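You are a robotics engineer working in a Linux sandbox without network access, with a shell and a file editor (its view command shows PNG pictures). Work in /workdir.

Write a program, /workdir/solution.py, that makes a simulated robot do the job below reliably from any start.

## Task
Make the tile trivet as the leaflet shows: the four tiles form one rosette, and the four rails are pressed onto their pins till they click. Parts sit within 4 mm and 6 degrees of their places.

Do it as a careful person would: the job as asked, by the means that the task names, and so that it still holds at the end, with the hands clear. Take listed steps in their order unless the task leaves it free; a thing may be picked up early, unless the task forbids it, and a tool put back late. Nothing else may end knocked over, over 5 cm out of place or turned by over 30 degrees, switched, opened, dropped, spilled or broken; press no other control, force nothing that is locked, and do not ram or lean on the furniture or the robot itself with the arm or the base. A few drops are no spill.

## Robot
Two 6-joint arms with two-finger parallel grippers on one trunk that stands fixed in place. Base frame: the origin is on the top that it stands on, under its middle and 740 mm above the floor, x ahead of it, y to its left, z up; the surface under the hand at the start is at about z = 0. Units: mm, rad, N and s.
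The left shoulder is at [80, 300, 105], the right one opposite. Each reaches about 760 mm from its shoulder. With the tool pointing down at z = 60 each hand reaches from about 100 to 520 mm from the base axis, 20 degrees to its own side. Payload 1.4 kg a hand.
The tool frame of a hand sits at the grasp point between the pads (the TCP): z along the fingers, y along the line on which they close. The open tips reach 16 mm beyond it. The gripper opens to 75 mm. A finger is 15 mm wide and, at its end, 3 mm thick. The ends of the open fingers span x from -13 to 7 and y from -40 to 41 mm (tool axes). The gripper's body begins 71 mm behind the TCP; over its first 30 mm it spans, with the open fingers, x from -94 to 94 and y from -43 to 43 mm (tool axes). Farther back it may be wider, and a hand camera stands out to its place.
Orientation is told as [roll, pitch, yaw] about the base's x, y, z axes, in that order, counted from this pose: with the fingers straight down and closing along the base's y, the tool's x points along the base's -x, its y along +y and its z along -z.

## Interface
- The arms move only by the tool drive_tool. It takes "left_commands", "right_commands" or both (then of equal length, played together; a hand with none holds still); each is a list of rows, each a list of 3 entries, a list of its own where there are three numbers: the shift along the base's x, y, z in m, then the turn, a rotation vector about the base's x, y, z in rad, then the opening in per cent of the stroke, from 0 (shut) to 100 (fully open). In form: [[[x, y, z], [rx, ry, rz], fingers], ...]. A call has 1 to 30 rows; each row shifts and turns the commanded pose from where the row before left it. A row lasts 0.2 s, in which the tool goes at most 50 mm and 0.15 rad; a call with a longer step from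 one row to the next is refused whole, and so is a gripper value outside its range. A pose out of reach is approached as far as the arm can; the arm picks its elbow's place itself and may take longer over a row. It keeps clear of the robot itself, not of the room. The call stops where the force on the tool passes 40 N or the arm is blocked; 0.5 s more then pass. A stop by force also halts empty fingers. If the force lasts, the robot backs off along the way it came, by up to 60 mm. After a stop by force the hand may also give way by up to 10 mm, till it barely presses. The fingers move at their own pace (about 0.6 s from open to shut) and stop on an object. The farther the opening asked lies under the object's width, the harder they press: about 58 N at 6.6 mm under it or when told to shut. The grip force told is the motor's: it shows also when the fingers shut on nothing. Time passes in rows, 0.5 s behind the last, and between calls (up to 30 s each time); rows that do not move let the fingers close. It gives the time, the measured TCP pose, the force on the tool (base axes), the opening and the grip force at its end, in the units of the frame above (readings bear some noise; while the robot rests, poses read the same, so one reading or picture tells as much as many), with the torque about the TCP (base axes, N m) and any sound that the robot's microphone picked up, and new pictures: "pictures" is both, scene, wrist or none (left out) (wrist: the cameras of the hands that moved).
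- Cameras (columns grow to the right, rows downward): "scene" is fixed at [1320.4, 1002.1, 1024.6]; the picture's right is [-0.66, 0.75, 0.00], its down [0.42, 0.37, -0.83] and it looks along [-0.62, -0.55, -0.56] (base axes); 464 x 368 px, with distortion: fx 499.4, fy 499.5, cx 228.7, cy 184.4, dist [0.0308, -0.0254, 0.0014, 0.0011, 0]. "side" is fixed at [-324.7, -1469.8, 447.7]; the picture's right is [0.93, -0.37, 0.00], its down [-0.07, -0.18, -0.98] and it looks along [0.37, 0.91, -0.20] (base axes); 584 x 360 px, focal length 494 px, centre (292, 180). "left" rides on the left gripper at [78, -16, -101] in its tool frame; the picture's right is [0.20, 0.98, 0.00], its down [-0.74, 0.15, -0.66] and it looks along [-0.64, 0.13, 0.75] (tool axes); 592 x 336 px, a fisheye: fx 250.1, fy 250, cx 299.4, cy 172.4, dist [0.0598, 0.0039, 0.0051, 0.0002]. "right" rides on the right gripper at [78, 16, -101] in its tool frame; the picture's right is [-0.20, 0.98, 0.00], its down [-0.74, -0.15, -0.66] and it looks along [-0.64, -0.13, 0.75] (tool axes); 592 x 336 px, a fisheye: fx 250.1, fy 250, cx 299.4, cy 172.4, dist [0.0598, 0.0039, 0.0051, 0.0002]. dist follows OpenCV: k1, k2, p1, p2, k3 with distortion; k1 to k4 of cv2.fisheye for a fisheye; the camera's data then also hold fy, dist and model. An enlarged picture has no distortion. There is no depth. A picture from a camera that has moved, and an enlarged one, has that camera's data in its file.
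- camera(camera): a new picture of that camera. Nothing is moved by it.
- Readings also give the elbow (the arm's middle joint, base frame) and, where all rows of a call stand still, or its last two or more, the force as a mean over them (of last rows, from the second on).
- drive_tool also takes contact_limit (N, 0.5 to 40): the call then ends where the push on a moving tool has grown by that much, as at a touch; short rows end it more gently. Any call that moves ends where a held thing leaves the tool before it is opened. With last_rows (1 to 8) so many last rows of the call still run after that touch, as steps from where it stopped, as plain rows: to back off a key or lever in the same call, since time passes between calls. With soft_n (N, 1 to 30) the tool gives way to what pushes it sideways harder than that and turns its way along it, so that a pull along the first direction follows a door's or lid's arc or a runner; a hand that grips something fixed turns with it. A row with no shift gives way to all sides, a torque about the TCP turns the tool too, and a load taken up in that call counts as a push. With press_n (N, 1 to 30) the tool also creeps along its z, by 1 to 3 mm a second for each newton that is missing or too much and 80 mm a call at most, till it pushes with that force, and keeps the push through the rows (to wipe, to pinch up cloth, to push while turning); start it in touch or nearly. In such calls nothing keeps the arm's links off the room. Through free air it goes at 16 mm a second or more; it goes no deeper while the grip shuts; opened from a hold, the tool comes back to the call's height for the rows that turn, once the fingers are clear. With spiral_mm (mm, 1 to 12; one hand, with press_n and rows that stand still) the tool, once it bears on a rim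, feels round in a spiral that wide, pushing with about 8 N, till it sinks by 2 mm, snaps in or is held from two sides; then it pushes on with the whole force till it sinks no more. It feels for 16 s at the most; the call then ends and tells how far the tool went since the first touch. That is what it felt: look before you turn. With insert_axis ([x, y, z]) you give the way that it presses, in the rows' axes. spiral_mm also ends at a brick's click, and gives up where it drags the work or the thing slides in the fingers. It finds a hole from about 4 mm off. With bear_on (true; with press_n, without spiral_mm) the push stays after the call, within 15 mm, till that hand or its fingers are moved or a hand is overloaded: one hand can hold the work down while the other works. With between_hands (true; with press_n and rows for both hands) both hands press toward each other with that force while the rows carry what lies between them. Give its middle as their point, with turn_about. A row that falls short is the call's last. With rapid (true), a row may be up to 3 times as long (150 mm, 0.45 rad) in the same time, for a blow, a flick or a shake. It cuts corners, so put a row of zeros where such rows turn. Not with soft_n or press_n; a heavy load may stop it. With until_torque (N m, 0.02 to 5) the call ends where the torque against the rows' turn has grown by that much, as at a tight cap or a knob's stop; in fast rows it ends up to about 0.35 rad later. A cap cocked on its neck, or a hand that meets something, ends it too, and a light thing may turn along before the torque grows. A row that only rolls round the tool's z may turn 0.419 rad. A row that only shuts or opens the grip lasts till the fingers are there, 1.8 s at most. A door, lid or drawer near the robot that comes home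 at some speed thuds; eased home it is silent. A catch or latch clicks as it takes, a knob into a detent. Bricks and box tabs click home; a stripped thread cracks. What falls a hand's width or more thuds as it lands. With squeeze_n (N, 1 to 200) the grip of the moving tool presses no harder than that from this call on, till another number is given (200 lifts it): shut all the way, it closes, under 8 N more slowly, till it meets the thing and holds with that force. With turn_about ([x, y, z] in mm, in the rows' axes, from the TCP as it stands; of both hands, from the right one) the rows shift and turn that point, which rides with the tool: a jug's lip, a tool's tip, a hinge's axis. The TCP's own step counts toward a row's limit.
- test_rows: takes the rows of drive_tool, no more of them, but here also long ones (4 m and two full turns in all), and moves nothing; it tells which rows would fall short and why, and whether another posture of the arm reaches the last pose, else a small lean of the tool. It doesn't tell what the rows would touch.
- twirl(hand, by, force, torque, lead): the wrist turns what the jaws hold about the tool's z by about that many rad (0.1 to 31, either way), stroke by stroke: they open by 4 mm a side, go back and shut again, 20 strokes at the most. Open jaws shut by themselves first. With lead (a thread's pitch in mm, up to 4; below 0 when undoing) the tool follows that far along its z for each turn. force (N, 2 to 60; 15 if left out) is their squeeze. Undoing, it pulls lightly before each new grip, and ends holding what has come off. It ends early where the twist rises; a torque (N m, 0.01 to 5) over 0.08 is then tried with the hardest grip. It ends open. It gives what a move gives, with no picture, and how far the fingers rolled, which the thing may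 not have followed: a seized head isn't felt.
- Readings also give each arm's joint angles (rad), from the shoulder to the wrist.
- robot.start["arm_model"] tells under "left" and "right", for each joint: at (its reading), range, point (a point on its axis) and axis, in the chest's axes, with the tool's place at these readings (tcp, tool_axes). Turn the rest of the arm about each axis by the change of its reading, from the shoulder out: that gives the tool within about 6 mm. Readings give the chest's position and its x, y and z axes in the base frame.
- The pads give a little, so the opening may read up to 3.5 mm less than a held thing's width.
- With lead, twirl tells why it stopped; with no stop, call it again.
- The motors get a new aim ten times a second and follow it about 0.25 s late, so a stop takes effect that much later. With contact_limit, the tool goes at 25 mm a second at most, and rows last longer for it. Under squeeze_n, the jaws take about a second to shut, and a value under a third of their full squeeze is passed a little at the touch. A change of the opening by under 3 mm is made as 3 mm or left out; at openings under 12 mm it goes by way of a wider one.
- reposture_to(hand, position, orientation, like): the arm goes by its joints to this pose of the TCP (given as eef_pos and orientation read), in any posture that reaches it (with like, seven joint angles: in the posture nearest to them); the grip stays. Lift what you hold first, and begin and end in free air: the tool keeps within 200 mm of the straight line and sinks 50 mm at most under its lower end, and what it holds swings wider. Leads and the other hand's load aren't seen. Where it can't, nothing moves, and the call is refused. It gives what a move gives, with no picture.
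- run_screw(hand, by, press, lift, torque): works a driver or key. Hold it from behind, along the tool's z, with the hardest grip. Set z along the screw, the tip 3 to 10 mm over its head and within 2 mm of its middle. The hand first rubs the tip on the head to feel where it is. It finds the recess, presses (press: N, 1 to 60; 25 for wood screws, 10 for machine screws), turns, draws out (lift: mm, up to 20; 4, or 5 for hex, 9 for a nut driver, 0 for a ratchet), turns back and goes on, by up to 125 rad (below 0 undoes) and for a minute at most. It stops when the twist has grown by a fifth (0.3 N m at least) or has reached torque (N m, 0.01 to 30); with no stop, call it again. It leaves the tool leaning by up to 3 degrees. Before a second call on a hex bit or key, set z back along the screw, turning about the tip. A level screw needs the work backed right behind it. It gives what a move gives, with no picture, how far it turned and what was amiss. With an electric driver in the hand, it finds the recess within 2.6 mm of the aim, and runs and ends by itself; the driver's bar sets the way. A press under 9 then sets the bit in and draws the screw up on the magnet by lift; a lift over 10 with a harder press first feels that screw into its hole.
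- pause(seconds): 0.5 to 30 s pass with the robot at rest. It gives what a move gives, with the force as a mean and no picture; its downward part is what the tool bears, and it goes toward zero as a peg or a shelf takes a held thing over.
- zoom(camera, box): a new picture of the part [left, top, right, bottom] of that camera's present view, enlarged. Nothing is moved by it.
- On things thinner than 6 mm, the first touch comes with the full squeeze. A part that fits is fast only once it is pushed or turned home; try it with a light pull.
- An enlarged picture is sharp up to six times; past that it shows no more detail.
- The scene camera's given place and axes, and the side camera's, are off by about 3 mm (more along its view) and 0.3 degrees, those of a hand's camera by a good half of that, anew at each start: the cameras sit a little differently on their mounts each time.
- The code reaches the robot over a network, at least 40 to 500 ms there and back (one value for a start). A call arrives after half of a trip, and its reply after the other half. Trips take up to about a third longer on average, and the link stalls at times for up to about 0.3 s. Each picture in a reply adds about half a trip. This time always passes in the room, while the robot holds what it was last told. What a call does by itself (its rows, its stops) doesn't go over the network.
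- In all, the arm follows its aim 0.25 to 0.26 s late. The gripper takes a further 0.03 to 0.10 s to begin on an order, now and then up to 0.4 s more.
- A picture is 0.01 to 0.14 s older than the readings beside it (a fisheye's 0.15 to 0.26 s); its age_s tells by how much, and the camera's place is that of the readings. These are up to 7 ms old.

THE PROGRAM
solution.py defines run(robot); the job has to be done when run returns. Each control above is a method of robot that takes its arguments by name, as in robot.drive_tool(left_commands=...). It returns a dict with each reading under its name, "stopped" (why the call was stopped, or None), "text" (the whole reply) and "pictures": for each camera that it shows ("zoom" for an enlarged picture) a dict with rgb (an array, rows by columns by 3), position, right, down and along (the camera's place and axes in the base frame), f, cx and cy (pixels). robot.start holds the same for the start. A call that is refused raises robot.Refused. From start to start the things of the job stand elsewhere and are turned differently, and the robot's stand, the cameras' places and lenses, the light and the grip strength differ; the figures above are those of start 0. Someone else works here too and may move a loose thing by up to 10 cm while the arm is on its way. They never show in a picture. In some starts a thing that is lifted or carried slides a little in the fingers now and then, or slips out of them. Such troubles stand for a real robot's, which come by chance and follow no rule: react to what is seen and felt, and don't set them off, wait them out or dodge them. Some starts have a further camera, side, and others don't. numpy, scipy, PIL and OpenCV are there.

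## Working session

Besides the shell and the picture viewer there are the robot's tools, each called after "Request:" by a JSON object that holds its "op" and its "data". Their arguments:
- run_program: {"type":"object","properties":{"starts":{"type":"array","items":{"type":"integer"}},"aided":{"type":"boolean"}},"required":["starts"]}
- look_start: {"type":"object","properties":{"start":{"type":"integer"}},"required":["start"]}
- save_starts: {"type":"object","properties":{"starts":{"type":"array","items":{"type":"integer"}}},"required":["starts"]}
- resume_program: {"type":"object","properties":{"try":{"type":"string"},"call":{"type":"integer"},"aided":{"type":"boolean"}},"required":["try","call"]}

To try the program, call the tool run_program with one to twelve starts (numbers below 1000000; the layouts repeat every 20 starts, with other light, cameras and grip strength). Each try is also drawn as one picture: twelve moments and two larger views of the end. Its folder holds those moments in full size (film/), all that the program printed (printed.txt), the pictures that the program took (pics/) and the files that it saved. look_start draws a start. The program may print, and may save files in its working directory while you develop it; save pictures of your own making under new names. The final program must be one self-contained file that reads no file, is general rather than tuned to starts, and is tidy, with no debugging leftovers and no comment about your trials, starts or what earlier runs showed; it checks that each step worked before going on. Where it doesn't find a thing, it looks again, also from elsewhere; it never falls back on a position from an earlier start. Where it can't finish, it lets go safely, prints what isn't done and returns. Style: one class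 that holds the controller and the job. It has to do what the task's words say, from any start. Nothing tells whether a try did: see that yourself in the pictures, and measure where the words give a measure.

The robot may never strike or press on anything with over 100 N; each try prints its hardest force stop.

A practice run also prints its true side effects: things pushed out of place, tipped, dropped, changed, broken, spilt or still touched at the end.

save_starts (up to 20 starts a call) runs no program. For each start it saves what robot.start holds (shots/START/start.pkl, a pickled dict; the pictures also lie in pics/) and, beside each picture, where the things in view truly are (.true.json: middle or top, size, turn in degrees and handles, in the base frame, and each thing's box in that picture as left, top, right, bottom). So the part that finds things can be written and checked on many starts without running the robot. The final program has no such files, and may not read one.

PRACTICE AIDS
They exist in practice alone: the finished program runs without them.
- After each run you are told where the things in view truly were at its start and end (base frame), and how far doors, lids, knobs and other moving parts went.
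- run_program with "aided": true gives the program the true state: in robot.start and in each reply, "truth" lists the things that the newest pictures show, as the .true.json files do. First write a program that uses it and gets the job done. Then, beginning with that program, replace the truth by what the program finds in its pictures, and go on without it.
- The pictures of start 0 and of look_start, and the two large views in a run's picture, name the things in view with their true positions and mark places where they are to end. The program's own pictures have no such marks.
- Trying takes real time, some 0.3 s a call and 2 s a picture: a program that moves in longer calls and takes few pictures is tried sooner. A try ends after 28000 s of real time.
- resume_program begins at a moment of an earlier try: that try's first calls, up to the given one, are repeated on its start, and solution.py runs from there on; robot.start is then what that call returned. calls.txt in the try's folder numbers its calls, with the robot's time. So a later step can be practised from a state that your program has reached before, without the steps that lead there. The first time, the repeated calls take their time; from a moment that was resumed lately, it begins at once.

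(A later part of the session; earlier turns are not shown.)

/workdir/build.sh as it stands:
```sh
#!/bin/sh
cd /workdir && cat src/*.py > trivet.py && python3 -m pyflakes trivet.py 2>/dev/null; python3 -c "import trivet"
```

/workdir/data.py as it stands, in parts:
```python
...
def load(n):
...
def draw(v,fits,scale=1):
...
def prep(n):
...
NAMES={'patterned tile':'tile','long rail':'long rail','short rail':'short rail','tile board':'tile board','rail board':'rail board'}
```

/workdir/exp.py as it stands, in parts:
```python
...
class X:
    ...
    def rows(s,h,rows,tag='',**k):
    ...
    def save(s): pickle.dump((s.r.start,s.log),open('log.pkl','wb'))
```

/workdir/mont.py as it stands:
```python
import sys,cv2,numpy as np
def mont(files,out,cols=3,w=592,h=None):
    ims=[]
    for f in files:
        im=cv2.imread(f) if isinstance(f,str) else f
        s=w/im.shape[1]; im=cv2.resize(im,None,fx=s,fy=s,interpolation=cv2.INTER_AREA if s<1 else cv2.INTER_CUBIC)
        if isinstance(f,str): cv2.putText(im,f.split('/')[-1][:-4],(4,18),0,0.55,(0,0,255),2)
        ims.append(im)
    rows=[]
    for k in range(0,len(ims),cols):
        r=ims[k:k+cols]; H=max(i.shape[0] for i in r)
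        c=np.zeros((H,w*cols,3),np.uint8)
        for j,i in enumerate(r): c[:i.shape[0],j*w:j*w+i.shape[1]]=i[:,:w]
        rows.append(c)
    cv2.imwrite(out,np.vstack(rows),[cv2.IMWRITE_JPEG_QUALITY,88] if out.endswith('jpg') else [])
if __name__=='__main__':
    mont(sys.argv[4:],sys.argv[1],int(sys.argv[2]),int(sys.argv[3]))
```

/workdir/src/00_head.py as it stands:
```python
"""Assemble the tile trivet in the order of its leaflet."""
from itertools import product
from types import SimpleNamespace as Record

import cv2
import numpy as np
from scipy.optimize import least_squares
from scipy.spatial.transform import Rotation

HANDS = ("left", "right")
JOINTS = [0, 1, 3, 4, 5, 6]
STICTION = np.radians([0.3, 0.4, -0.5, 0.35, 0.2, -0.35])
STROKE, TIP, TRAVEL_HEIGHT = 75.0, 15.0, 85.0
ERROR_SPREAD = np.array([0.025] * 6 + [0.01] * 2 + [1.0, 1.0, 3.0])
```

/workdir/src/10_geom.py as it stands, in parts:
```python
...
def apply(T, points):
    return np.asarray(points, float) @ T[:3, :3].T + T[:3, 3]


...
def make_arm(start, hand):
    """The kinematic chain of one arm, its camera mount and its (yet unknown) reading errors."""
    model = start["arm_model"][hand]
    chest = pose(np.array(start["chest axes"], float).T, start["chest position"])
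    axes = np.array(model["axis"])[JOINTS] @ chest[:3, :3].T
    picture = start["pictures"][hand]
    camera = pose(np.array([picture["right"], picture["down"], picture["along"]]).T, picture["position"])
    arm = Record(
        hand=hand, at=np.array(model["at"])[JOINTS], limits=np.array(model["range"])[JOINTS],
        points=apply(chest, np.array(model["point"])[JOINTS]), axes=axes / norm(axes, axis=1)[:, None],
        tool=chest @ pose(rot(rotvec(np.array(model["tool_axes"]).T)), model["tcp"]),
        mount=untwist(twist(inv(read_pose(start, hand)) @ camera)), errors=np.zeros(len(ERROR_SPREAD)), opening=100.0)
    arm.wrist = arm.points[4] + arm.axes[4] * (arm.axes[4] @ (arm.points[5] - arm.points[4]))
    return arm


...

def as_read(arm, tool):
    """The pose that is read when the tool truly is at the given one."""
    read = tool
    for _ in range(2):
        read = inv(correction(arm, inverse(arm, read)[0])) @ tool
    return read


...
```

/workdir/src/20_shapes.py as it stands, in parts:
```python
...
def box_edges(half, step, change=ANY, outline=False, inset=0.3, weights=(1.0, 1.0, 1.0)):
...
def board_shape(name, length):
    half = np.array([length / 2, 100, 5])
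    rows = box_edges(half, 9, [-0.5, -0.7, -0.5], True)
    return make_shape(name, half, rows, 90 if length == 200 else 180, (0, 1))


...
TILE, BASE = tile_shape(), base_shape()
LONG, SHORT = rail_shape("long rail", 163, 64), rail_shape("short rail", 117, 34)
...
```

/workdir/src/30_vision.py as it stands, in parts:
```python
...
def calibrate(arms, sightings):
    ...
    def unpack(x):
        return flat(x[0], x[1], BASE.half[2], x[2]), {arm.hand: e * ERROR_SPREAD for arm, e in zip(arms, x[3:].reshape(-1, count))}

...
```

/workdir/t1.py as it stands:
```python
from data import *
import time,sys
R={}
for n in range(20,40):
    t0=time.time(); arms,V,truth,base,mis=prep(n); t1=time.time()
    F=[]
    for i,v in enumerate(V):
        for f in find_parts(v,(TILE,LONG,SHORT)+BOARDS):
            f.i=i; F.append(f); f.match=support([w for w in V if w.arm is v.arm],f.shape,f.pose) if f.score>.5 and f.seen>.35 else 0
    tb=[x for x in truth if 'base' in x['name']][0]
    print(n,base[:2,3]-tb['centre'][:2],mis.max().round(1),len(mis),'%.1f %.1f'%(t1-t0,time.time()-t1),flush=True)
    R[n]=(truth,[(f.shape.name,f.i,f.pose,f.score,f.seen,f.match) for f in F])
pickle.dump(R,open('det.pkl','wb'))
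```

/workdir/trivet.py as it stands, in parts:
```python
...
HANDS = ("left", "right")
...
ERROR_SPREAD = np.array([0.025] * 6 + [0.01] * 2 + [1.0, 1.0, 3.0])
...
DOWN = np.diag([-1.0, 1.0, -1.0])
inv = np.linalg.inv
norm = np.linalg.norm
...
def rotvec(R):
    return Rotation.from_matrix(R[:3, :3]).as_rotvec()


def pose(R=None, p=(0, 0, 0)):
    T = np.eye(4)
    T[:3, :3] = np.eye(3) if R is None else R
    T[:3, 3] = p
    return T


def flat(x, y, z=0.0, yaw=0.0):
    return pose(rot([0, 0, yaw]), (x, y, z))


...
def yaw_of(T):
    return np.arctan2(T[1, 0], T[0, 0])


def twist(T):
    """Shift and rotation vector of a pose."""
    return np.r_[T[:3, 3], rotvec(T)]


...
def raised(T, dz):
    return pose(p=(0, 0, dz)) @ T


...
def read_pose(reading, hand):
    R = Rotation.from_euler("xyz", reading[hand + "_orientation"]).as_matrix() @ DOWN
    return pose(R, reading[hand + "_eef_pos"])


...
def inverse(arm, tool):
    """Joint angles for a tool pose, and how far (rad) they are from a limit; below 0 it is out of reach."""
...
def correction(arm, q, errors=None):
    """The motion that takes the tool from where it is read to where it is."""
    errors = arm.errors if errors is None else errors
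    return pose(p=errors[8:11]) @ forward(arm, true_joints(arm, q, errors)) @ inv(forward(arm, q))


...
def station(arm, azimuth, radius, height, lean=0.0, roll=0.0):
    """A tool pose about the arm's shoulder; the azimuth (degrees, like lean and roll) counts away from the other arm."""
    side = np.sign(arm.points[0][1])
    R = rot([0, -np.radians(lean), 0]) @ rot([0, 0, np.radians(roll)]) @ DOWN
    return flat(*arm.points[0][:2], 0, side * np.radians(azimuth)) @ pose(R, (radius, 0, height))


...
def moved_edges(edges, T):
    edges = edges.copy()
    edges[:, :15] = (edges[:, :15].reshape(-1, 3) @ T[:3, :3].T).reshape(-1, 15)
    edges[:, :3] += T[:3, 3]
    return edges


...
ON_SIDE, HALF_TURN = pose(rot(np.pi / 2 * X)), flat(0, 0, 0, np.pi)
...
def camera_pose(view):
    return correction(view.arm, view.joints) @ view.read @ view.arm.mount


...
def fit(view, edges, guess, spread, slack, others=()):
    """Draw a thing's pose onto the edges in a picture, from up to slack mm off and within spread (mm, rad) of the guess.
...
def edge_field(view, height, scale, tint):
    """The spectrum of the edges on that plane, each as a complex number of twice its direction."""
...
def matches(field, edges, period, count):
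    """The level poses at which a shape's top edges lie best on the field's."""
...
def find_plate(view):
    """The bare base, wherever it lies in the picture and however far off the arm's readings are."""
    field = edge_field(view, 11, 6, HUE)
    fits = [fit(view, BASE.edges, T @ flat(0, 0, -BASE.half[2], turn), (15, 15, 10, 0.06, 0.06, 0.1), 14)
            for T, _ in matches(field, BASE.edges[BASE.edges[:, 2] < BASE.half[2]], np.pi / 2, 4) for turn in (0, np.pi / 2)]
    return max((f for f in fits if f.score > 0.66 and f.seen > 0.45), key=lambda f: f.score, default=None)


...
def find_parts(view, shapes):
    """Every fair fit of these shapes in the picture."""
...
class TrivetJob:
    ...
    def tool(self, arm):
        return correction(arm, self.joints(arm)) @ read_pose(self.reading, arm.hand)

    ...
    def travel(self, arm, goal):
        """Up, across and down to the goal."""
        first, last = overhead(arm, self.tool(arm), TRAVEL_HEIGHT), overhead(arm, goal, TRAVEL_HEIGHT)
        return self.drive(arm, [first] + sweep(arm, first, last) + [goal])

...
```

```bash
cd /workdir && python3 - <<'E'
s=open('src/20_shapes.py').read()
s=s.replace("rows = box_edges(half, 9, [-0.5, -0.7, -0.5], True)","rows = [row for row in box_edges(half, 9, [-0.5, -0.7, -0.5]) if row[2] > 4]")
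open('src/20_shapes.py','w').write(s)
E
./build.sh; cat > t5.py <<'E'
from data import *
out={}
for n in range(20,40):
    arms,V,truth,base,mis=prep(n)
    terms={h:[] for h in HANDS}
    for v in V:
        fs=[f for f in find_parts(v,(TILE,LONG,SHORT)) if f.score>.8 and f.seen>.8]
        b=find_plate(v)
        if b: b.shape=BASE; fs.append(b)
        for f in fs:
            for x in truth:
                if NAMES.get(x['name'],'base' if 'base' in x['name'] else 0)==f.shape.name and norm(f.pose[:2,3]-x['centre'][:2])<32 and x['tilt']<45:
                    c=np.array(x['centre']); c[2]-=5.5*(f.shape is BASE)
                    C=4*inv(f.information+1e-3*np.eye(6))+np.diag(np.square([0.7,0.7,0.5,.003,.003,.003]))
                    if x['tilt']>0: C+=np.diag([0,0,0,1,1,0])
                    terms[v.arm.hand].append((v,inv(camera_pose(v))@f.pose,np.linalg.cholesky(inv(C+np.diag([0,0,0,0,0,1.]))).T,c))
    for h,arm in arms.items():
        def res(e):
            r=[e*.5]
            for v,M,S,c in terms[h]:
                T=correction(arm,v.joints,e*ERROR_SPREAD)@v.read@arm.mount@M
                r.append(S@twist(inv(flat(*c,yaw_of(T)))@T))
            return np.concatenate(r)
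        R=least_squares(res,np.zeros(11),loss='soft_l1',f_scale=2.5); e=R.x*ERROR_SPREAD
        out[n,h]=e
        print(n,h[0],len(terms[h]),'rms %.2f'%R.fun[11:].std(),np.degrees(e[:8]),e[8:],'| own',np.degrees(arm.errors[:4]),arm.errors[10].round(1))
E=np.array(list(out.values())); E[:,:8]*=57.3; print(E.mean(0),E.std(0))
pickle.dump(out,open('truecal.pkl','wb'))
E
python3 t5.py
```

```text
20 l 17 rms 0.56 [-0.13 -0.41 -0.35 -0.57 -0.29 -0.45  0.87 -0.01] [-4.27  0.13 -2.01] | own [-0.59 -0.26 -0.24 -0.93] -1.1
20 r 12 rms 0.72 [ 0.59 -0.52 -0.18 -1.94  1.38  0.36  0.97  0.11] [-8.12  1.48 -1.36] | own [ 0.91  0.03 -0.73 -1.8 ] -1.0
21 l 16 rms 0.77 [ 0.11 -0.14 -0.77 -0.97  0.12  1.01  1.   -0.16] [-6.67  0.83 -2.13] | own [ 0.96  0.19 -0.65 -1.16] -1.1
21 r 12 rms 0.51 [-0.36 -0.38  0.5   0.89 -2.04  2.85  1.25  0.18] [ 5.25 -4.29  0.19] | own [-1.86 -0.82  1.13  0.63] -0.9
22 l 23 rms 0.52 [ 0.15 -0.81  1.79  2.83  1.23  1.62  0.99  0.65] [17.62 -1.15  1.31] | own [-1.78 -0.61  1.57  3.02] 0.5
22 r 13 rms 0.44 [ 0.36 -0.26 -0.4  -0.8   0.45 -0.54  1.06  0.22] [-4.41  0.57 -0.92] | own [ 2.46 -0.39 -0.03 -1.11] -1.3
23 l 17 rms 0.56 [ 0.35 -0.49 -0.52 -2.04  1.44  0.91  0.69  0.18] [-9.93 -0.65 -2.65] | own [ 0.96 -0.21 -0.51 -2.39] -1.7
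23 r 12 rms 0.63 [ 0.52 -0.1  -0.15 -0.55  1.19 -2.3   0.73  0.19] [-3.17  2.41  0.09] | own [ 0.1   0.1  -0.41 -0.79] -0.4
24 l 16 rms 0.55 [-0.33 -0.44  0.79  2.11 -0.23  0.66  1.02 -0.17] [12.28 -0.65 -0.77] | own [-0.76 -0.66  1.09  1.73] -0.3
24 r 15 rms 0.55 [0.64 0.1  0.26 3.19 1.29 0.72 1.23 0.  ] [15.19  0.86  0.96] | own [0.33 0.29 0.63 1.67] 0.9
25 l 18 rms 0.58 [-0.56 -0.57 -0.64 -0.61 -2.02 -0.33  0.96 -0.15] [-5.2   2.85 -3.24] | own [-0.83 -0.14 -0.45 -0.96] -1.0
25 r 10 rms 0.47 [-0.04 -0.55 -0.29 -1.59 -1.13  0.07  0.7   0.08] [-7.79 -2.48 -1.65] | own [-0.08 -0.78 -0.18 -1.33] -1.5
26 l 16 rms 0.62 [-0.31 -0.26  0.77  2.28 -0.94  1.49  0.84  0.38] [11.89  1.22  1.83] | own [-1.92 -0.75  1.12  2.33] 0.0
26 r 17 rms 0.69 [-0.01 -0.15 -0.28 -0.68 -0.94  1.7   1.22  0.13] [-2.82 -2.58 -1.57] | own [ 1.18 -0.58  0.35 -1.07] -2.0
27 l 20 rms 0.81 [ 0.65 -0.45  0.72  1.04  1.38  0.5   1.    0.22] [ 7.66 -0.8  -0.61] | own [-0.04 -0.39  0.71  0.82] -0.4
27 r 10 rms 0.37 [-0.18  0.41 -0.35  0.48 -1.15 -1.18  0.35  0.16] [ 1.18 -0.72  1.39] | own [0.36 0.03 0.   0.34] 0.1
28 l 20 rms 0.65 [ 0.14 -0.51  0.35  0.32  0.81 -0.45  1.18  0.14] [ 3.23 -1.89 -0.09] | own [-0.59 -0.37  0.07  0.33] -0.6
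28 r 15 rms 0.53 [ 0.53 -0.4  -0.17 -1.01  0.8  -2.18  1.14 -0.04] [-3.77  1.23 -1.67] | own [ 1.4   0.03 -0.55 -1.09] -0.6
29 l 16 rms 0.62 [ 0.    0.01  0.23  0.17 -0.11 -0.53  0.75  0.44] [ 2.49 -0.3   1.44] | own [ 1.05 -0.17  0.35 -0.13] -0.7
29 r 13 rms 0.83 [ 0.35  0.44  0.63  2.46  0.72 -1.19  0.94  0.66] [14.26  2.69  3.12] | own [-0.76  0.23  0.85  1.84] 0.6
30 l 18 rms 0.63 [ 0.05 -0.85  0.23 -0.63 -0.16 -0.56  1.38  0.05] [-1.36  0.24 -1.82] | own [ 0.42 -0.47 -0.19 -0.65] -1.3
30 r 10 rms 0.63 [ 0.66  0.22  0.05  1.92  1.85 -1.21  0.69  0.11] [8.35 1.8  1.06] | own [0.18 0.24 0.34 1.1 ] 0.7
31 l 19 rms 0.73 [ 0.23 -0.1  -0.11  0.17  0.13 -4.61  0.77  0.37] [ 1.01 -2.13  0.63] | own [ 0.02 -0.16 -0.07  0.03] -0.5
31 r 8 rms 0.91 [ 0.46 -0.5   0.49 -0.26  1.3   7.01  1.36  0.51] [ 0.83 -2.34  0.18] | own [ 0.23 -0.47  0.35 -0.32] -1.1
32 l 18 rms 0.70 [-0.18 -0.75  0.49  0.42 -1.03 -1.41  1.15  0.11] [ 3.8   0.56 -1.95] | own [-1.62 -0.57  0.61  0.12] -1.4
32 r 12 rms 0.67 [ 0.44 -0.01 -0.4  -3.76  0.65 -0.33  1.05  0.75] [-15.57  -0.01  -0.2 ] | own [ 2.06 -0.43 -0.33 -3.19] -2.4
33 l 12 rms 0.51 [-1.01  0.07  1.06  2.83 -2.68  1.24  0.41  0.34] [13.74  2.61  3.12] | own [-2.91 -0.18  0.98  2.86] 1.0
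33 r 18 rms 0.84 [-0.08 -0.55 -0.08 -2.24 -0.39 -3.85  0.92  0.74] [-9.44  2.43 -1.11] | own [ 2.   -0.73  0.01 -2.13] -2.5
34 l 20 rms 0.63 [ 0.78 -0.76  0.32 -0.29  1.97 -0.36  1.21  0.26] [ 0.08 -2.23 -1.07] | own [ 0.11 -0.7   0.09 -0.31] -1.4
34 r 12 rms 0.88 [ 0.37 -0.24 -0.64 -1.26  0.91  0.54  1.11 -0.13] [-6.74  0.92 -1.61] | own [ 1.21  0.01 -0.65 -1.62] -1.0
35 l 19 rms 0.82 [-0.06 -0.16 -0.6  -0.6  -0.57 -1.93  1.05 -0.14] [-4.29  0.01 -2.24] | own [ 0.86 -0.38 -0.23 -1.05] -1.7
35 r 9 rms 0.93 [ 0.31  0.43 -0.19  0.86  0.97 -1.5   0.58 -0.06] [3.25 0.82 1.  ] | own [-0.48  0.25  0.18  0.52] 0.2
36 l 15 rms 0.53 [ 0.92 -1.   -0.24 -2.86  2.93 -3.39  1.05  0.41] [-12.81  -6.11  -2.85] | own [ 3.56 -0.13 -1.01 -2.84] -1.7
36 r 16 rms 0.50 [ 0.59 -0.76  1.21  2.01  1.9   0.59  1.4   0.31] [13.28  1.25  1.23] | own [-1.6  -0.44  0.83  1.75] 0.4
37 l 14 rms 0.43 [-0.1  -0.38 -0.54 -2.65 -0.48  0.76  0.99  0.25] [-13.27   1.25  -2.22] | own [ 1.59 -0.55 -0.3  -2.59] -2.3
37 r 13 rms 0.50 [ 0.07 -0.44  1.29  2.04 -0.13  0.78  1.5   0.25] [13.42 -0.84  1.68] | own [-2.6   0.43  0.51  1.79] 1.0
38 l 17 rms 0.74 [ 0.93 -0.87  0.28 -1.37  2.73  2.94  0.79 -0.16] [-5.21 -1.   -0.54] | own [ 1.07 -0.17 -0.33 -1.35] -1.0
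38 r 12 rms 0.47 [ 0.54 -0.25  0.05 -0.59  1.51 -1.41  0.37  0.29] [-1.98  2.05  0.09] | own [ 0.15 -0.01 -0.33 -0.48] -0.2
39 l 23 rms 0.64 [ 0.26 -0.25  2.08  3.65 -0.17  0.25  1.04  0.38] [23.22  1.58  4.01] | own [-1.96 -0.19  1.4   4.14] 0.8
39 r 14 rms 0.87 [ 0.54 -0.4   0.01 -0.49  0.3  -2.43  1.27  0.3 ] [-1.68  0.06 -0.78] | own [ 2.57 -0.8   0.48 -0.66] -1.8
[ 0.2  -0.33  0.17  0.05  0.34 -0.15  0.97  0.2   1.09 -0.01 -0.29] [0.41 0.35 0.66 1.76 1.25 1.99 0.27 0.24 9.24 1.92 1.72]
```

```bash
cd /workdir && python3 - <<'E'
s=open('t5.py').read()
a=s.index("    for h,arm in arms.items():")
s=s[:a]+'''    for h,arm in arms.items(): out[n,h]=(arm,[(Record(joints=v.joints,read=v.read),M,S,c) for v,M,S,c in terms[h]])
pickle.dump(out,open('terms.pkl','wb'))
'''
open('t5.py','w').write(s)
E
python3 t5.py; cat > t6.py <<'E'
from data import *
D=pickle.load(open('terms.pkl','rb'))
for name,sb,stl in(('base',15,.01),('tool',.01,15),('both',15,15)):
    sp=np.r_[[.04]*6,.02,.02,sb,sb,max(sb,3),stl,stl,stl]; E=[];C=[]
    for (n,h),(arm,terms) in D.items():
        def res(e):
            r=[e]; e=e*sp
            for v,M,S,c in terms:
                T=correction(arm,v.joints,e[:11])@v.read@pose(p=e[11:])@arm.mount@M
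                r.append(S@twist(inv(flat(*c,yaw_of(T)))@T))
            return np.concatenate(r)
        R=least_squares(res,np.zeros(14),loss='soft_l1',f_scale=2.5); e=R.x*sp; e[:8]*=57.3; E.append(e); C.append(R.fun[14:].std())
        if n in(22,24,32,36,39): print(name,n,h[0],'%.2f'%C[-1],e)
    print(name,'rms',np.mean(C).round(3),'\n',np.mean(E,0),'\n',np.std(E,0)); np.save('E_'+name,E)
E
python3 t6.py
```

```text
base 22 l 0.51 [ 0.15 -0.87  2.19  2.5   1.23  1.62  1.03  0.65 17.77 -1.16  2.73  0.    0.   -0.  ]
base 22 r 0.43 [ 0.28 -0.11 -0.75 -0.58  0.46 -0.59  1.02  0.17 -5.15  0.78 -1.6   0.    0.   -0.  ]
base 24 l 0.55 [-0.32 -0.51  0.78  2.16 -0.23  0.67  1.04 -0.15 12.51 -0.64 -1.13  0.    0.    0.  ]
base 24 r 0.54 [ 0.72 -0.13  0.89  2.75  1.29  0.77  1.32  0.04 16.02  0.82  2.41  0.    0.   -0.  ]
base 32 l 0.69 [-0.17 -0.75  0.08  0.81 -1.03 -1.4   1.14  0.13  3.97  0.6  -3.73  0.   -0.    0.  ]
base 32 r 0.67 [  0.41   0.13  -0.83  -3.46   0.66  -0.36   0.98   0.76 -16.06   0.02  -1.35  -0.     0.    -0.  ]
base 36 l 0.52 [  0.86  -0.84  -1.06  -2.19   2.93  -3.41   0.96   0.44 -13.15  -6.43  -5.58   0.     0.    -0.  ]
base 36 r 0.49 [ 0.6  -0.92  1.57  1.78  1.9   0.58  1.49  0.31 13.79  1.33  1.98  0.    0.   -0.  ]
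base 39 l 0.64 [ 0.29 -0.4   3.28  2.59 -0.17  0.25  1.11  0.37 23.52  1.76  8.46 -0.    0.   -0.  ]
base 39 r 0.87 [ 0.51 -0.34 -0.22 -0.33  0.3  -2.44  1.24  0.31 -1.94  0.1  -1.4   0.    0.   -0.  ]
base rms 0.632 
 [ 0.21 -0.32  0.1   0.11  0.34 -0.15  0.97  0.2   1.13  0.01 -0.59  0.    0.   -0.  ] 
 [0.39 0.3  1.07 1.44 1.26 2.   0.27 0.25 9.64 2.08 3.23 0.   0.   0.  ]
tool 22 l 4.26 [-1.44  1.8  -0.12  2.36  1.39  0.38 -0.76 -0.01  0.   -0.    1.93 -4.99 -7.19 -4.3 ]
tool 22 r 0.70 [ 0.39 -0.1   0.89 -2.44  0.47 -0.66  0.05  0.25 -0.   -0.   -1.1   4.68  3.06 -6.9 ]
tool 24 l 2.94 [-1.73  2.6  -3.4   3.7  -0.14 -0.58 -0.32 -0.44  0.   -0.    2.98 -0.15 -7.77  5.99]
tool 24 r 2.24 [-1.67  2.92 -1.15  2.05  1.46 -1.06 -0.08 -0.32  0.    0.    1.83 -1.    6.19 -9.16]
tool 32 l 1.10 [-0.79  0.24 -0.4   0.25 -0.8  -1.87  0.22  0.08  0.    0.    0.18  1.91 -4.11  0.45]
tool 32 r 3.06 [ 0.89 -1.13  1.36 -4.78  0.82 -0.02  0.37  0.46 -0.    0.   -2.06  9.39  7.31 -6.1 ]
tool 36 l 2.77 [ 1.81 -1.26 -1.2  -2.3   3.09 -3.07 -0.2   0.   -0.   -0.   -2.47 11.38 -6.74  5.37]
tool 36 r 2.23 [-0.45  2.36 -1.5   1.99  2.16 -0.01 -0.71 -0.23  0.    0.    2.12 -0.79  2.92 -3.87]
tool 39 l 4.49 [ -2.11   2.83  -4.48   8.1    0.05  -1.26   0.39  -0.43   0.    -0.     3.44 -13.88  -8.08   7.95]
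tool 39 r 0.89 [ 0.46 -0.    0.32 -1.31  0.44 -2.56  0.57  0.22 -0.   -0.   -0.66  3.68  2.28 -3.66]
tool rms 1.623 
 [-0.18  0.36 -0.14 -0.4   0.43 -0.48  0.24  0.08  0.   -0.   -0.04  2.36  0.38 -2.61] 
 [1.06 1.12 1.43 2.44 1.29 2.06 0.5  0.22 0.   0.   1.48 6.31 4.91 5.41]
both 22 l 0.45 [ 0.36 -0.31  2.48  1.68  1.18  1.82  0.3   0.19 17.98 -1.47 -1.92  2.52  2.1  -8.65]
both 22 r 0.39 [ 0.04  0.23 -0.69 -1.04  0.49 -0.85  0.48  0.02 -4.85  0.25 -3.57  1.44  2.49 -4.13]
both 24 l 0.53 [-0.24  0.26  0.85  1.17 -0.25  0.74  0.05 -0.06 12.58 -0.62  2.69  4.9   0.67 -0.83]
both 24 r 0.51 [ 0.6   1.15  0.54  1.64  1.41  0.64 -0.   -0.08 16.1   0.46  5.6   7.14  1.6  -2.43]
both 32 l 0.64 [-0.56 -0.18  0.25 -0.12 -0.91 -1.75  0.29  0.17  3.88  0.92 -1.77  3.77 -3.62 -2.13]
both 32 r 0.59 [  0.2   -0.55  -0.7   -2.91   0.69  -0.56   1.34   0.32 -16.11  -0.34 -13.43  -5.32   1.8   -8.24]
both 36 l 0.49 [  0.88  -0.29  -0.85  -2.94   2.91  -3.39   0.28   0.14 -13.04  -6.61  -7.95   1.94   0.59  -6.33]
both 36 r 0.43 [ 0.31 -0.43  1.57  1.14  2.04  0.3   0.71  0.19 13.81  0.72  1.08  2.92  2.99 -3.8 ]
both 39 l 0.63 [ 0.31 -0.49  3.21  2.8  -0.19  0.27  1.17  0.19 23.56  1.72  4.89 -0.81  0.2  -2.62]
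both 39 r 0.83 [ 0.2   0.3  -0.32 -0.95  0.41 -2.77  0.43  0.13 -2.01 -0.59 -2.14  2.74  3.34 -3.97]
both rms 0.597 
 [-0.    0.09  0.04 -0.32  0.4  -0.36  0.43  0.11  1.15 -0.21 -1.07  2.16  0.66 -2.59] 
 [0.39 0.4  1.13 1.35 1.26 1.97 0.32 0.11 9.66 2.12 3.88 2.36 2.54 3.48]
```

```bash
cd /workdir && cat > t7.py <<'E'
from data import *
D=pickle.load(open('terms.pkl','rb')); E=np.load('E_base.npy'); E[:,:8]/=57.3
def disp(x,y,z):
    out=[]
    for ((n,h),(arm,_)),e in zip(D.items(),E):
        T=pose(DOWN,(x,y*(1 if h=='left' else -1),z)) if x else arm.tool
        out.append((correction(arm,inverse(arm,T)[0],e[:11])@T)[:3,3]-T[:3,3])
    return np.array(out)
for p in[(0,0,0),(396,297,115),(396,297,20),(300,297,60),(300,150,60),(350,200,60),(250,100,20),(350,50,20)]:
    d=disp(*p); print(p,d.mean(0),d.std(0))
print(np.corrcoef(E[:,:11].T))
E
python3 t7.py
```

```text
(0, 0, 0) [ 0.24  0.17 -0.03] [0.75 0.92 0.99]
(396, 297, 115) [0.25 0.24 0.06] [0.73 0.76 0.83]
(396, 297, 20) [0.35 0.23 0.13] [2.02 0.77 0.95]
(300, 297, 60) [0.51 0.05 1.09] [1.83 0.89 0.76]
(300, 150, 60) [0.42 0.48 0.71] [1.17 5.05 0.76]
(350, 200, 60) [0.31 0.39 0.46] [1.35 3.02 0.78]
(250, 100, 20) [0.72 0.55 0.85] [1.57 7.53 0.84]
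(350, 50, 20) [ 0.06  0.65 -0.75] [1.26 6.57 1.02]
[[ 1.   -0.11 -0.02 -0.16  0.93 -0.07  0.2   0.14 -0.09 -0.17 -0.  ]
 [-0.11  1.   -0.2  -0.15 -0.22 -0.23 -0.45 -0.03 -0.15  0.34  0.21]
 [-0.02 -0.2   1.    0.84 -0.04  0.24  0.26  0.35  0.94  0.13  0.89]
 [-0.16 -0.15  0.84  1.   -0.17  0.22  0.31 -0.04  0.97  0.17  0.7 ]
 [ 0.93 -0.22 -0.04 -0.17  1.   -0.05  0.11  0.15 -0.11 -0.14 -0.06]
 [-0.07 -0.23  0.24  0.22 -0.05  1.    0.26 -0.11  0.23 -0.19  0.12]
 [ 0.2  -0.45  0.26  0.31  0.11  0.26  1.    0.05  0.32 -0.2   0.02]
 [ 0.14 -0.03  0.35 -0.04  0.15 -0.11  0.05  1.    0.13 -0.02  0.38]
 [-0.09 -0.15  0.94  0.97 -0.11  0.23  0.32  0.13  1.    0.16  0.82]
 [-0.17  0.34  0.13  0.17 -0.14 -0.19 -0.2  -0.02  0.16  1.    0.26]
 [-0.    0.21  0.89  0.7  -0.06  0.12  0.02  0.38  0.82  0.26  1.  ]]
```

```bash
cd /workdir
python3 - <<'E'
s=open('src/00_head.py').read()
import re
s=re.sub(r'ERROR_SPREAD = .*','''# An arm's reading errors: six joint offsets, the sag of shoulder and elbow, and a shift.
USUAL_ERRORS = np.r_[np.radians([0, -0.3, 0, 0, 0, 0, 1.0, 0.2]), 0, 0, 0]
ERROR_SPREAD = np.r_[np.radians([0.6, 0.4, 1.3, 1.7, 1.6, 2.5, 0.3, 0.3]), 1, 1, 1]''',s)
open('src/00_head.py','w').write(s)
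s=open('src/10_geom.py').read()
s=s.replace("picture[\"position\"])\n","picture[\"position\"])\n",1)
s=s.replace(", errors=np.zeros(len(ERROR_SPREAD)), opening=100.0)",", opening=100.0)")
s=s.replace("    return arm\n","    arm.errors = anchored(arm, USUAL_ERRORS)\n    return arm\n",1)
s=s.replace('''def as_read(''','''def anchored(arm, errors):
    """The errors with their shift counted from the starting posture, where the tool's place is read best."""
    tcp = arm.tool[:3, 3]
    return np.r_[errors[:8], 2 * errors[8:] + tcp - apply(correction(arm, arm.at, errors), tcp)]


def as_read(''')
open('src/10_geom.py','w').write(s)
s=open('src/30_vision.py').read()
s=s.replace("        return flat(x[0], x[1], BASE.half[2], x[2]), {arm.hand: e * ERROR_SPREAD for arm, e in zip(arms, x[3:].reshape(-1, count))}",
"""        errors = USUAL_ERRORS + x[3:].reshape(-1, count) * ERROR_SPREAD
        return flat(x[0], x[1], BASE.half[2], x[2]), {arm.hand: anchored(arm, e) for arm, e in zip(arms, errors)}""")
open('src/30_vision.py','w').write(s)
E
./build.sh; python3 t1.py; python3 t3.py
```

```text
20 [ 0.17 -1.31] 1.6 7 1.7 11.2
21 [-0.39 -1.01] 3.6 7 1.9 9.6
22 [ 1.28 -0.68] 1.1 6 1.9 10.2
23 [ 0.78 -0.7 ] 1.8 6 1.3 10.2
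24 [ 0.22 -0.3 ] 3.0 5 1.9 11.0
25 [ 0.12 -0.36] 2.5 6 1.9 9.3
26 [ 0.35 -0.79] 2.3 6 1.4 10.3
27 [ 0.59 -0.89] 3.0 7 1.9 10.0
28 [0.83 1.03] 2.7 7 1.9 9.6
29 [ 0.91 -0.65] 2.3 6 1.3 8.9
30 [-0.54 -0.58] 1.9 4 1.0 9.9
31 [ 0.9  -0.64] 2.3 7 1.5 9.3
32 [ 0.56 -1.15] 4.5 6 2.0 8.7
33 [0.66 0.41] 2.2 7 1.4 9.4
34 [ 0.53 -0.73] 1.8 7 1.3 9.3
35 [0.52 0.3 ] 3.4 6 1.8 10.0
36 [-0.06  0.68] 1.6 6 1.6 9.4
37 [0.42 1.14] 1.5 5 1.7 10.0
38 [ 1.05 -0.36] 1.5 6 1.4 9.0
39 [ 0.58 -0.73] 2.0 6 1.8 9.3
tile err [1.66 1.27 2.77] [6.1  3.34 6.43]
  weakest [(0.9, 33, (420, 138), 0.86), (0.92, 23, (206, 213), 0.86), (0.93, 33, (197, 232), 0.83), (0.94, 23, (444, 179), 0.92), (0.94, 23, (468, 265), 0.9), (0.94, 25, (373, 285), 0.92)]
  weakest mv [(0.97, 24, (197, 394), 0.82), (0.93, 33, (197, 232), 0.83), (0.97, 20, (233, 377), 0.84), (0.92, 23, (206, 213), 0.86), (0.95, 23, (342, 328), 0.86)]
  false [(0.67, 0.5, 34, 1, (406, 318, 15), ''), (0.62, 0.49, 22, 1, (380, 409, 12), ''), (0.61, 0.55, 22, 2, (450, 339, 12), ''), (0.61, 0.51, 39, 2, (400, 212, 15), ''), (0.61, 0.49, 25, 0, (420, 464, 10), '')]
  false mv [(0.61, 0.55, 22, 2, (450, 339, 12), ''), (0.51, 0.55, 22, 5, (333, 444, 13), ''), (0.55, 0.55, 22, 5, (451, 337, 12), ''), (0.55, 0.55, 28, 2, (435, 287, 12), ''), (0.51, 0.55, 28, 5, (434, 288, 13), '')]
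long rail err [1.81 2.62 1.55] [ 8.82 10.9   4.7 ]
  weakest [(0.84, 35, (214, -67), 0.79), (0.85, 27, (400, -49), 0.8), (0.85, 32, (400, -261), 0.83), (0.86, 21, (439, -137), 0.81), (0.87, 29, (375, -191), 0.83), (0.88, 24, (363, -123), 0.84)]
  weakest mv [(0.88, 30, (374, -64), 0.71), (0.84, 35, (214, -67), 0.79), (0.91, 35, (386, -155), 0.79), (0.85, 27, (400, -49), 0.8), (0.89, 31, (252, -126), 0.8)]
  false [(0.78, 0.73, 24, 8, (290, 49, 8), ''), (0.77, 0.41, 26, 2, (314, 94, 2), 'side'), (0.76, 0.65, 34, 9, (363, 43, 12), ''), (0.75, 0.59, 28, 9, (295, 88, 14), ''), (0.74, 0.69, 35, 8, (336, 63, 11), '')]
  false mv [(0.78, 0.73, 24, 8, (290, 49, 8), ''), (0.73, 0.71, 34, 8, (364, 43, 10), ''), (0.71, 0.7, 34, 10, (366, 45, 7), ''), (0.74, 0.69, 35, 8, (336, 63, 11), ''), (0.73, 0.67, 22, 8, (220, 79, 12), '')]
short rail err [1.21 3.27 1.42] [ 3.5  15.04  3.05]
  weakest [(0, 29, (189, -252), 0.0), (0.83, 31, (482, -144), 0.71), (0.84, 33, (314, -378), 0.81), (0.86, 20, (230, -113), 0.78), (0.86, 30, (348, -222), 0.52), (0.87, 25, (253, -97), 0.78)]
  weakest mv [(0, 29, (189, -252), 0.0), (0.86, 30, (348, -222), 0.52), (0.83, 31, (482, -144), 0.71), (0.87, 38, (172, -218), 0.71), (0.9, 25, (156, -135), 0.75)]
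  false [(0.75, 0.59, 31, 8, (248, -224, 1), 'side'), (0.74, 0.49, 34, 9, (289, -179, 2), 'side'), (0.74, 0.34, 36, 11, (361, -240, 8), 'side'), (0.72, 0.47, 38, 6, (345, -306, 17), ''), (0.7, 0.31, 39, 11, (351, -244, 7), 'side')]
  false mv [(0.75, 0.59, 31, 8, (248, -224, 1), 'side'), (0.58, 0.58, 30, 6, (270, -741, 5), 'side'), (0.59, 0.57, 22, 6, (265, -719, 9), 'side'), (0.62, 0.55, 23, 0, (19, 652, 12), ''), (0.6, 0.55, 34, 6, (265, -733, 6), 'side')]
tile board err [0.88 1.54 1.02] [1.87 5.48 2.2 ]
  weakest [(0.72, 21, (350, 355), 0.66), (0.73, 25, (335, 377), 0.66), (0.73, 39, (339, 271), 0.63), (0.76, 20, (355, 334), 0.78), (0.78, 38, (338, 261), 0.76), (0.79, 23, (332, 239), 0.73)]
  weakest mv [(0.73, 39, (339, 271), 0.63), (0.72, 21, (350, 355), 0.66), (0.73, 25, (335, 377), 0.66), (0.8, 31, (334, 259), 0.66), (0.8, 32, (335, 327), 0.69)]
  false [(0.99, 0.7, 33, 10, (355, -301, 5), ''), (0.99, 0.69, 38, 10, (358, -238, 3), ''), (0.99, 0.64, 37, 11, (363, -173, 5), ''), (0.97, 0.69, 23, 11, (363, -274, 3), ''), (0.96, 0.73, 22, 3, (297, -125, 5), '')]
  false mv [(0.81, 0.82, 22, 4, (306, -123, 5), ''), (0.82, 0.81, 22, 2, (305, -124, 5), ''), (0.89, 0.81, 23, 7, (308, -272, 4), ''), (0.82, 0.81, 23, 8, (309, -272, 3), ''), (0.9, 0.8, 22, 8, (307, -126, 5), '')]
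rail board err [1.03 1.13 1.23] [2.32 2.49 2.21]
  weakest [(0.81, 21, (326, -189), 0.74), (0.81, 31, (335, -223), 0.77), (0.84, 32, (310, -200), 0.78), (0.85, 34, (326, -147), 0.8), (0.86, 27, (335, -123), 0.83), (0.87, 30, (332, -125), 0.83)]
  weakest mv [(0.81, 21, (326, -189), 0.74), (0.81, 31, (335, -223), 0.77), (0.84, 32, (310, -200), 0.78), (0.85, 34, (326, -147), 0.8), (0.88, 35, (323, -117), 0.82)]
  false [(0.92, 0.65, 35, 2, (356, 390, 3), ''), (0.91, 0.71, 26, 4, (304, 190, 4), ''), (0.9, 0.65, 30, 2, (332, 426, 4), ''), (0.9, 0.61, 37, 2, (327, 369, 4), ''), (0.9, 0.39, 20, 5, (394, 150, 5), '')]
  false mv [(0.75, 0.78, 35, 0, (326, 360, 2), ''), (0.88, 0.78, 35, 5, (326, 360, 3), ''), (0.88, 0.73, 35, 5, (326, 360, 3), ''), (0.53, 0.72, 35, 1, (324, 360, 5), ''), (0.69, 0.71, 26, 1, (306, 190, 3), '')]
```

```bash
cd /workdir && cat > t4.py <<'E'
from data import *
from mont import mont
import sys
ims=[]
for n,c,yaw in((29,(189,-252),25),):
    arms,V,truth,base,mis=prep(n)
    for v in V[7:9]:
        F=edge_field(v,18,2.5,np.eye(3)); M=matches(F,moved_edges(SHORT.lone,ON_SIDE),np.pi,60)
        r=[(i,T,s) for i,(T,s) in enumerate(M) if norm(T[:2,3]-c)<22]
        fs=[fit(v,SHORT.lone,raised(T,-11)@ON_SIDE,(8,8,8,.1,.1,.1),6) for i,T,s in r]
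        print(n,[(i,round(float(s),2),round(float(g.score),2),T[:2,3].round()) for (i,T,s),g in zip(r,fs)],M[0][1])
        f=fit(v,SHORT.lone,flat(*c,11,np.radians(25))@ON_SIDE,(8,8,8,.1,.1,.1),3); print(f.pose[:3,3])
        im=draw(v,[f],3); p=np.clip((f.pixels.mean(0)*3).astype(int),300,1476); ims.append(im[p[1]-300:p[1]+300,p[0]-400:p[0]+400])
        fl=cv2.idft(F.spectrum,flags=cv2.DFT_SCALE); ims.append(cv2.cvtColor(np.clip(np.hypot(fl[...,0],fl[...,1])*400,0,255).astype(np.uint8),cv2.COLOR_GRAY2BGR))
mont(ims,'v/a.jpg',2,700)
E
python3 t4.py
```

```text
29 [(10, 0.53, 0.86, array([ 188., -251.])), (15, 0.51, 0.33, array([ 201., -256.]))] 0.7190872
[ 189.59 -251.69   12.01]
29 [(17, 0.51, 0.31, array([ 194., -251.])), (18, 0.5, 0.1, array([ 202., -256.]))] 0.7294941
[ 188.15 -251.8    14.51]
```

View /workdir/v/a.jpg

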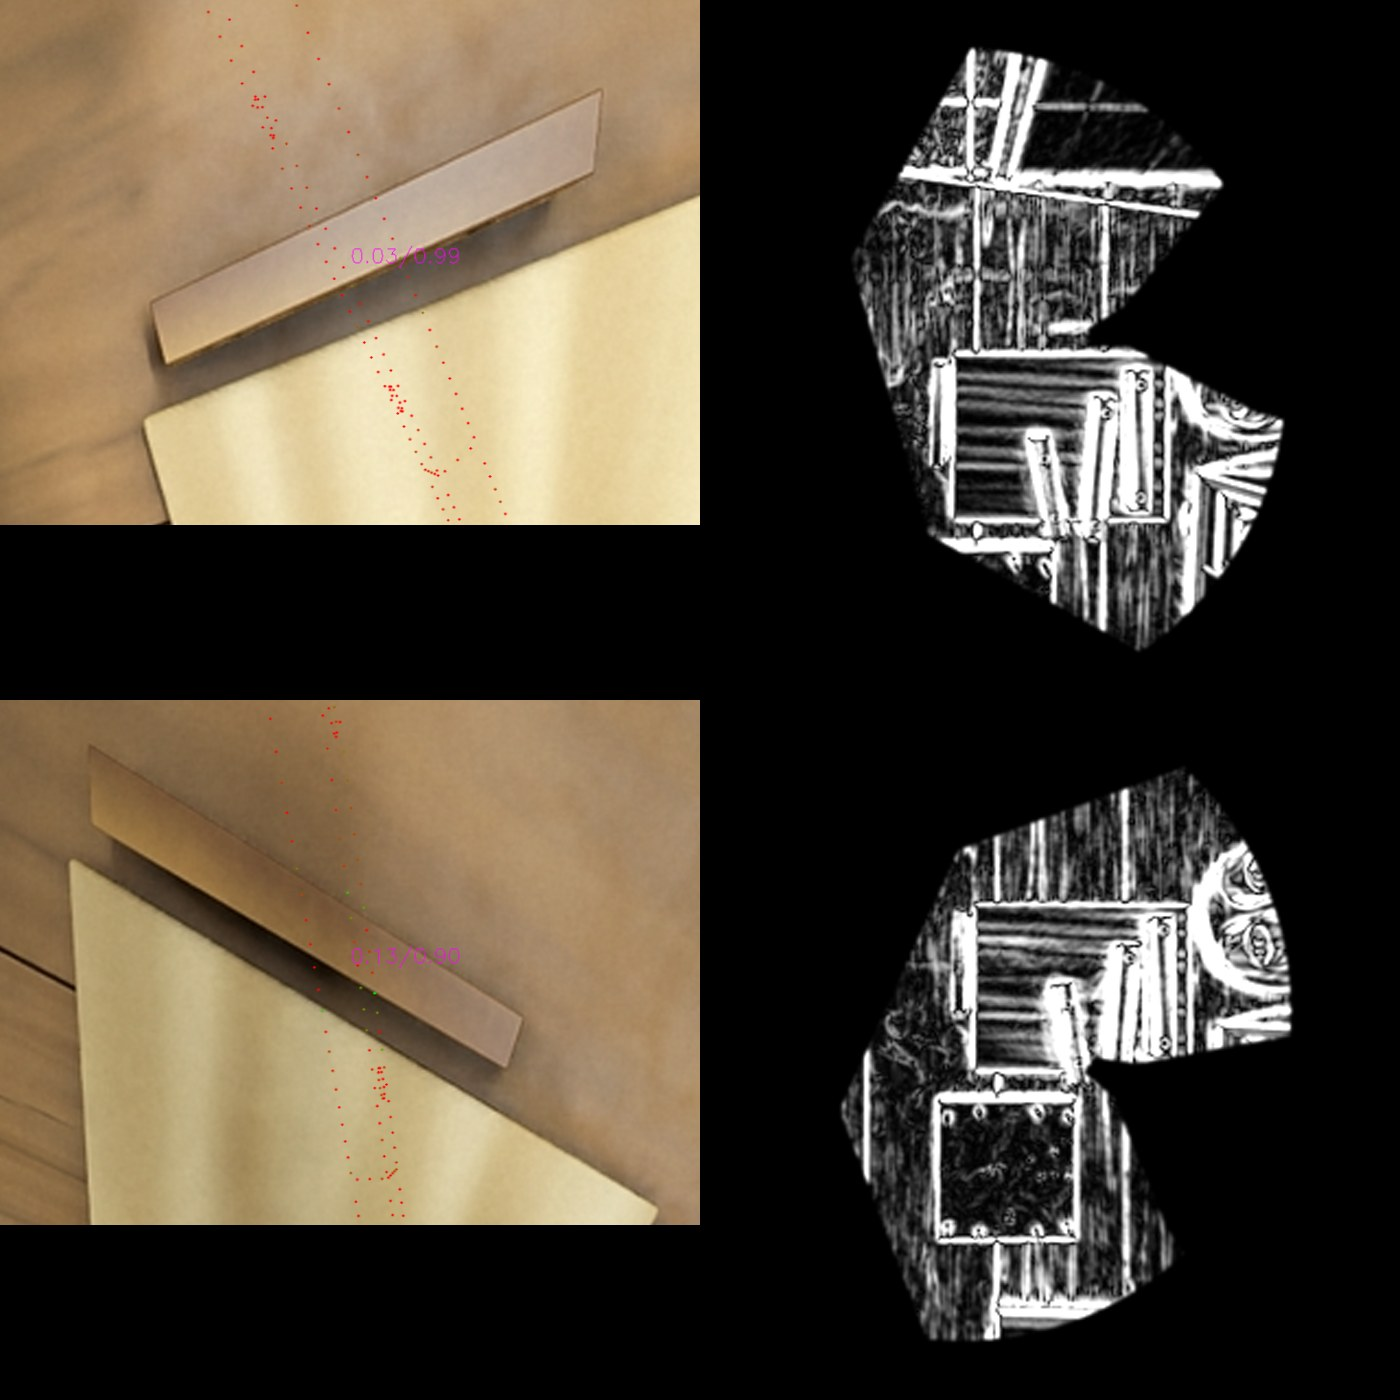

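```bash
cd /workdir && cat > solution.py <<'E'
import sys; sys.path.insert(0,'/workdir')
import pickle
from trivet import *
np.set_printoptions(precision=2,suppress=True,linewidth=160)
def run(robot):
    j=TrivetJob(robot); out=[]
    arm=j.arms[0]; arm.errors[:]=0
    j.travel(arm,station(arm,0,250,85))
    for z,lean in((12,0),(50,0),(90,0),(12,-15),(50,-15),(90,-15),(140,0)):
      for roll in (0,30,60,90,112,-30,-60,-90,-112):
        last=read_pose(j.reading,'left'); rows=[]
        for r in [250]+list(range(210,95,-5)):
            T=station(arm,0,r,z,lean,roll); rows.append([list((T[:3,3]-last[:3,3])/1000),list(rotvec(T[:3,:3]@last[:3,:3].T)),100]); last=T
        res=robot.test_rows(left_commands=rows); out.append((z,lean,roll,res))
    pickle.dump((robot.start,out),open('log.pkl','wb'))
E
```

```text
(no output)
```

Request:
{"op": "run_program", "data": {"starts": [20], "aided": true}}

```text
start 20: the program ran to its end; ended at 21 s after 64 calls; force stops 0; side effects: none; picture: runs/012_start20/film.png
truly, at the start (base frame, mm): trivet base middle [385.0, 93.0, 11.0], turned -94.0 degrees; patterned tile middle [233.0, 377.0, 11.0], turned 121.0 degrees; patterned tile middle [239.0, 259.0, 14.0], turned 131.0 degrees; patterned tile middle [417.0, 437.0, 13.0], turned -57.0 degrees; patterned tile middle [405.0, 297.0, 15.0], turned -3.0 degrees; long rail middle [399.0, -169.0, 17.0], turned -81.0 degrees; short rail middle [230.0, -113.0, 17.0], turned 115.0 degrees; long rail middle [355.0, -254.0, 17.0], turned -89.0 degrees; short rail middle [225.0, -263.0, 17.0], turned 145.0 degrees; tile board middle [355.0, 334.0, 5.0], turned -97.0 degrees; rail board middle [315.0, -182.0, 5.0], turned -81.0 degrees; jar carrier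 middle [575.0, -263.0, 16.0], turned -90.0 degrees; trivet leaflet middle [587.0, 71.0, 133.0], turned -90.0 degrees
truly, at the end (base frame, mm): trivet base middle [385.0, 93.0, 11.0], turned -94.0 degrees; patterned tile middle [233.0, 377.0, 11.0], turned 121.0 degrees; patterned tile middle [239.0, 259.0, 14.0], turned 131.0 degrees; patterned tile middle [417.0, 437.0, 13.0], turned -57.0 degrees; patterned tile middle [405.0, 297.0, 15.0], turned -3.0 degrees; long rail middle [399.0, -169.0, 17.0], turned -81.0 degrees; short rail middle [230.0, -113.0, 17.0], turned 115.0 degrees; long rail middle [355.0, -254.0, 17.0], turned -89.0 degrees; short rail middle [225.0, -263.0, 17.0], turned 145.0 degrees; tile board middle [355.0, 334.0, 5.0], turned -97.0 degrees; rail board middle [315.0, -182.0, 5.0], turned -81.0 degrees; jar carrier middle [575.0, -263.0, 16.0], turned -90.0 degrees; trivet leaflet middle [587.0, 71.0, 133.0], turned -90.0 degrees
```

```bash
cd /workdir && python3 - <<'E'
import pickle
s,out=pickle.load(open('runs/012_start20/log.pkl','rb'))
print(out[0][3].keys()); print(out[0][3]['text'][:900]); print(out[3][3]['text'][:900])
E
```

```text
dict_keys(['stopped', 'text', 'left hand would fall short', 'truth', 'pictures'])
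left hand would fall short: row 12, 13, 14, 15, 16, 17, 18, 19, 20, 21, 22, 23, 24 (row 12: the arm would meet the robot's body; short by 8.0 mm and 0.0 rad; no clear posture reaches the last pose from here; it does with the tool turned by [0.367, 0.367, 0.0] rad about the base axes)
left hand would fall short: row 19, 20, 21, 22, 23, 24 (row 19: the arm would meet the robot's body; short by 4.0 mm and 0.0 rad; no clear posture reaches the last pose from here; it does with the tool turned by [-0.367, 0.367, 0.0] rad about the base axes)
```

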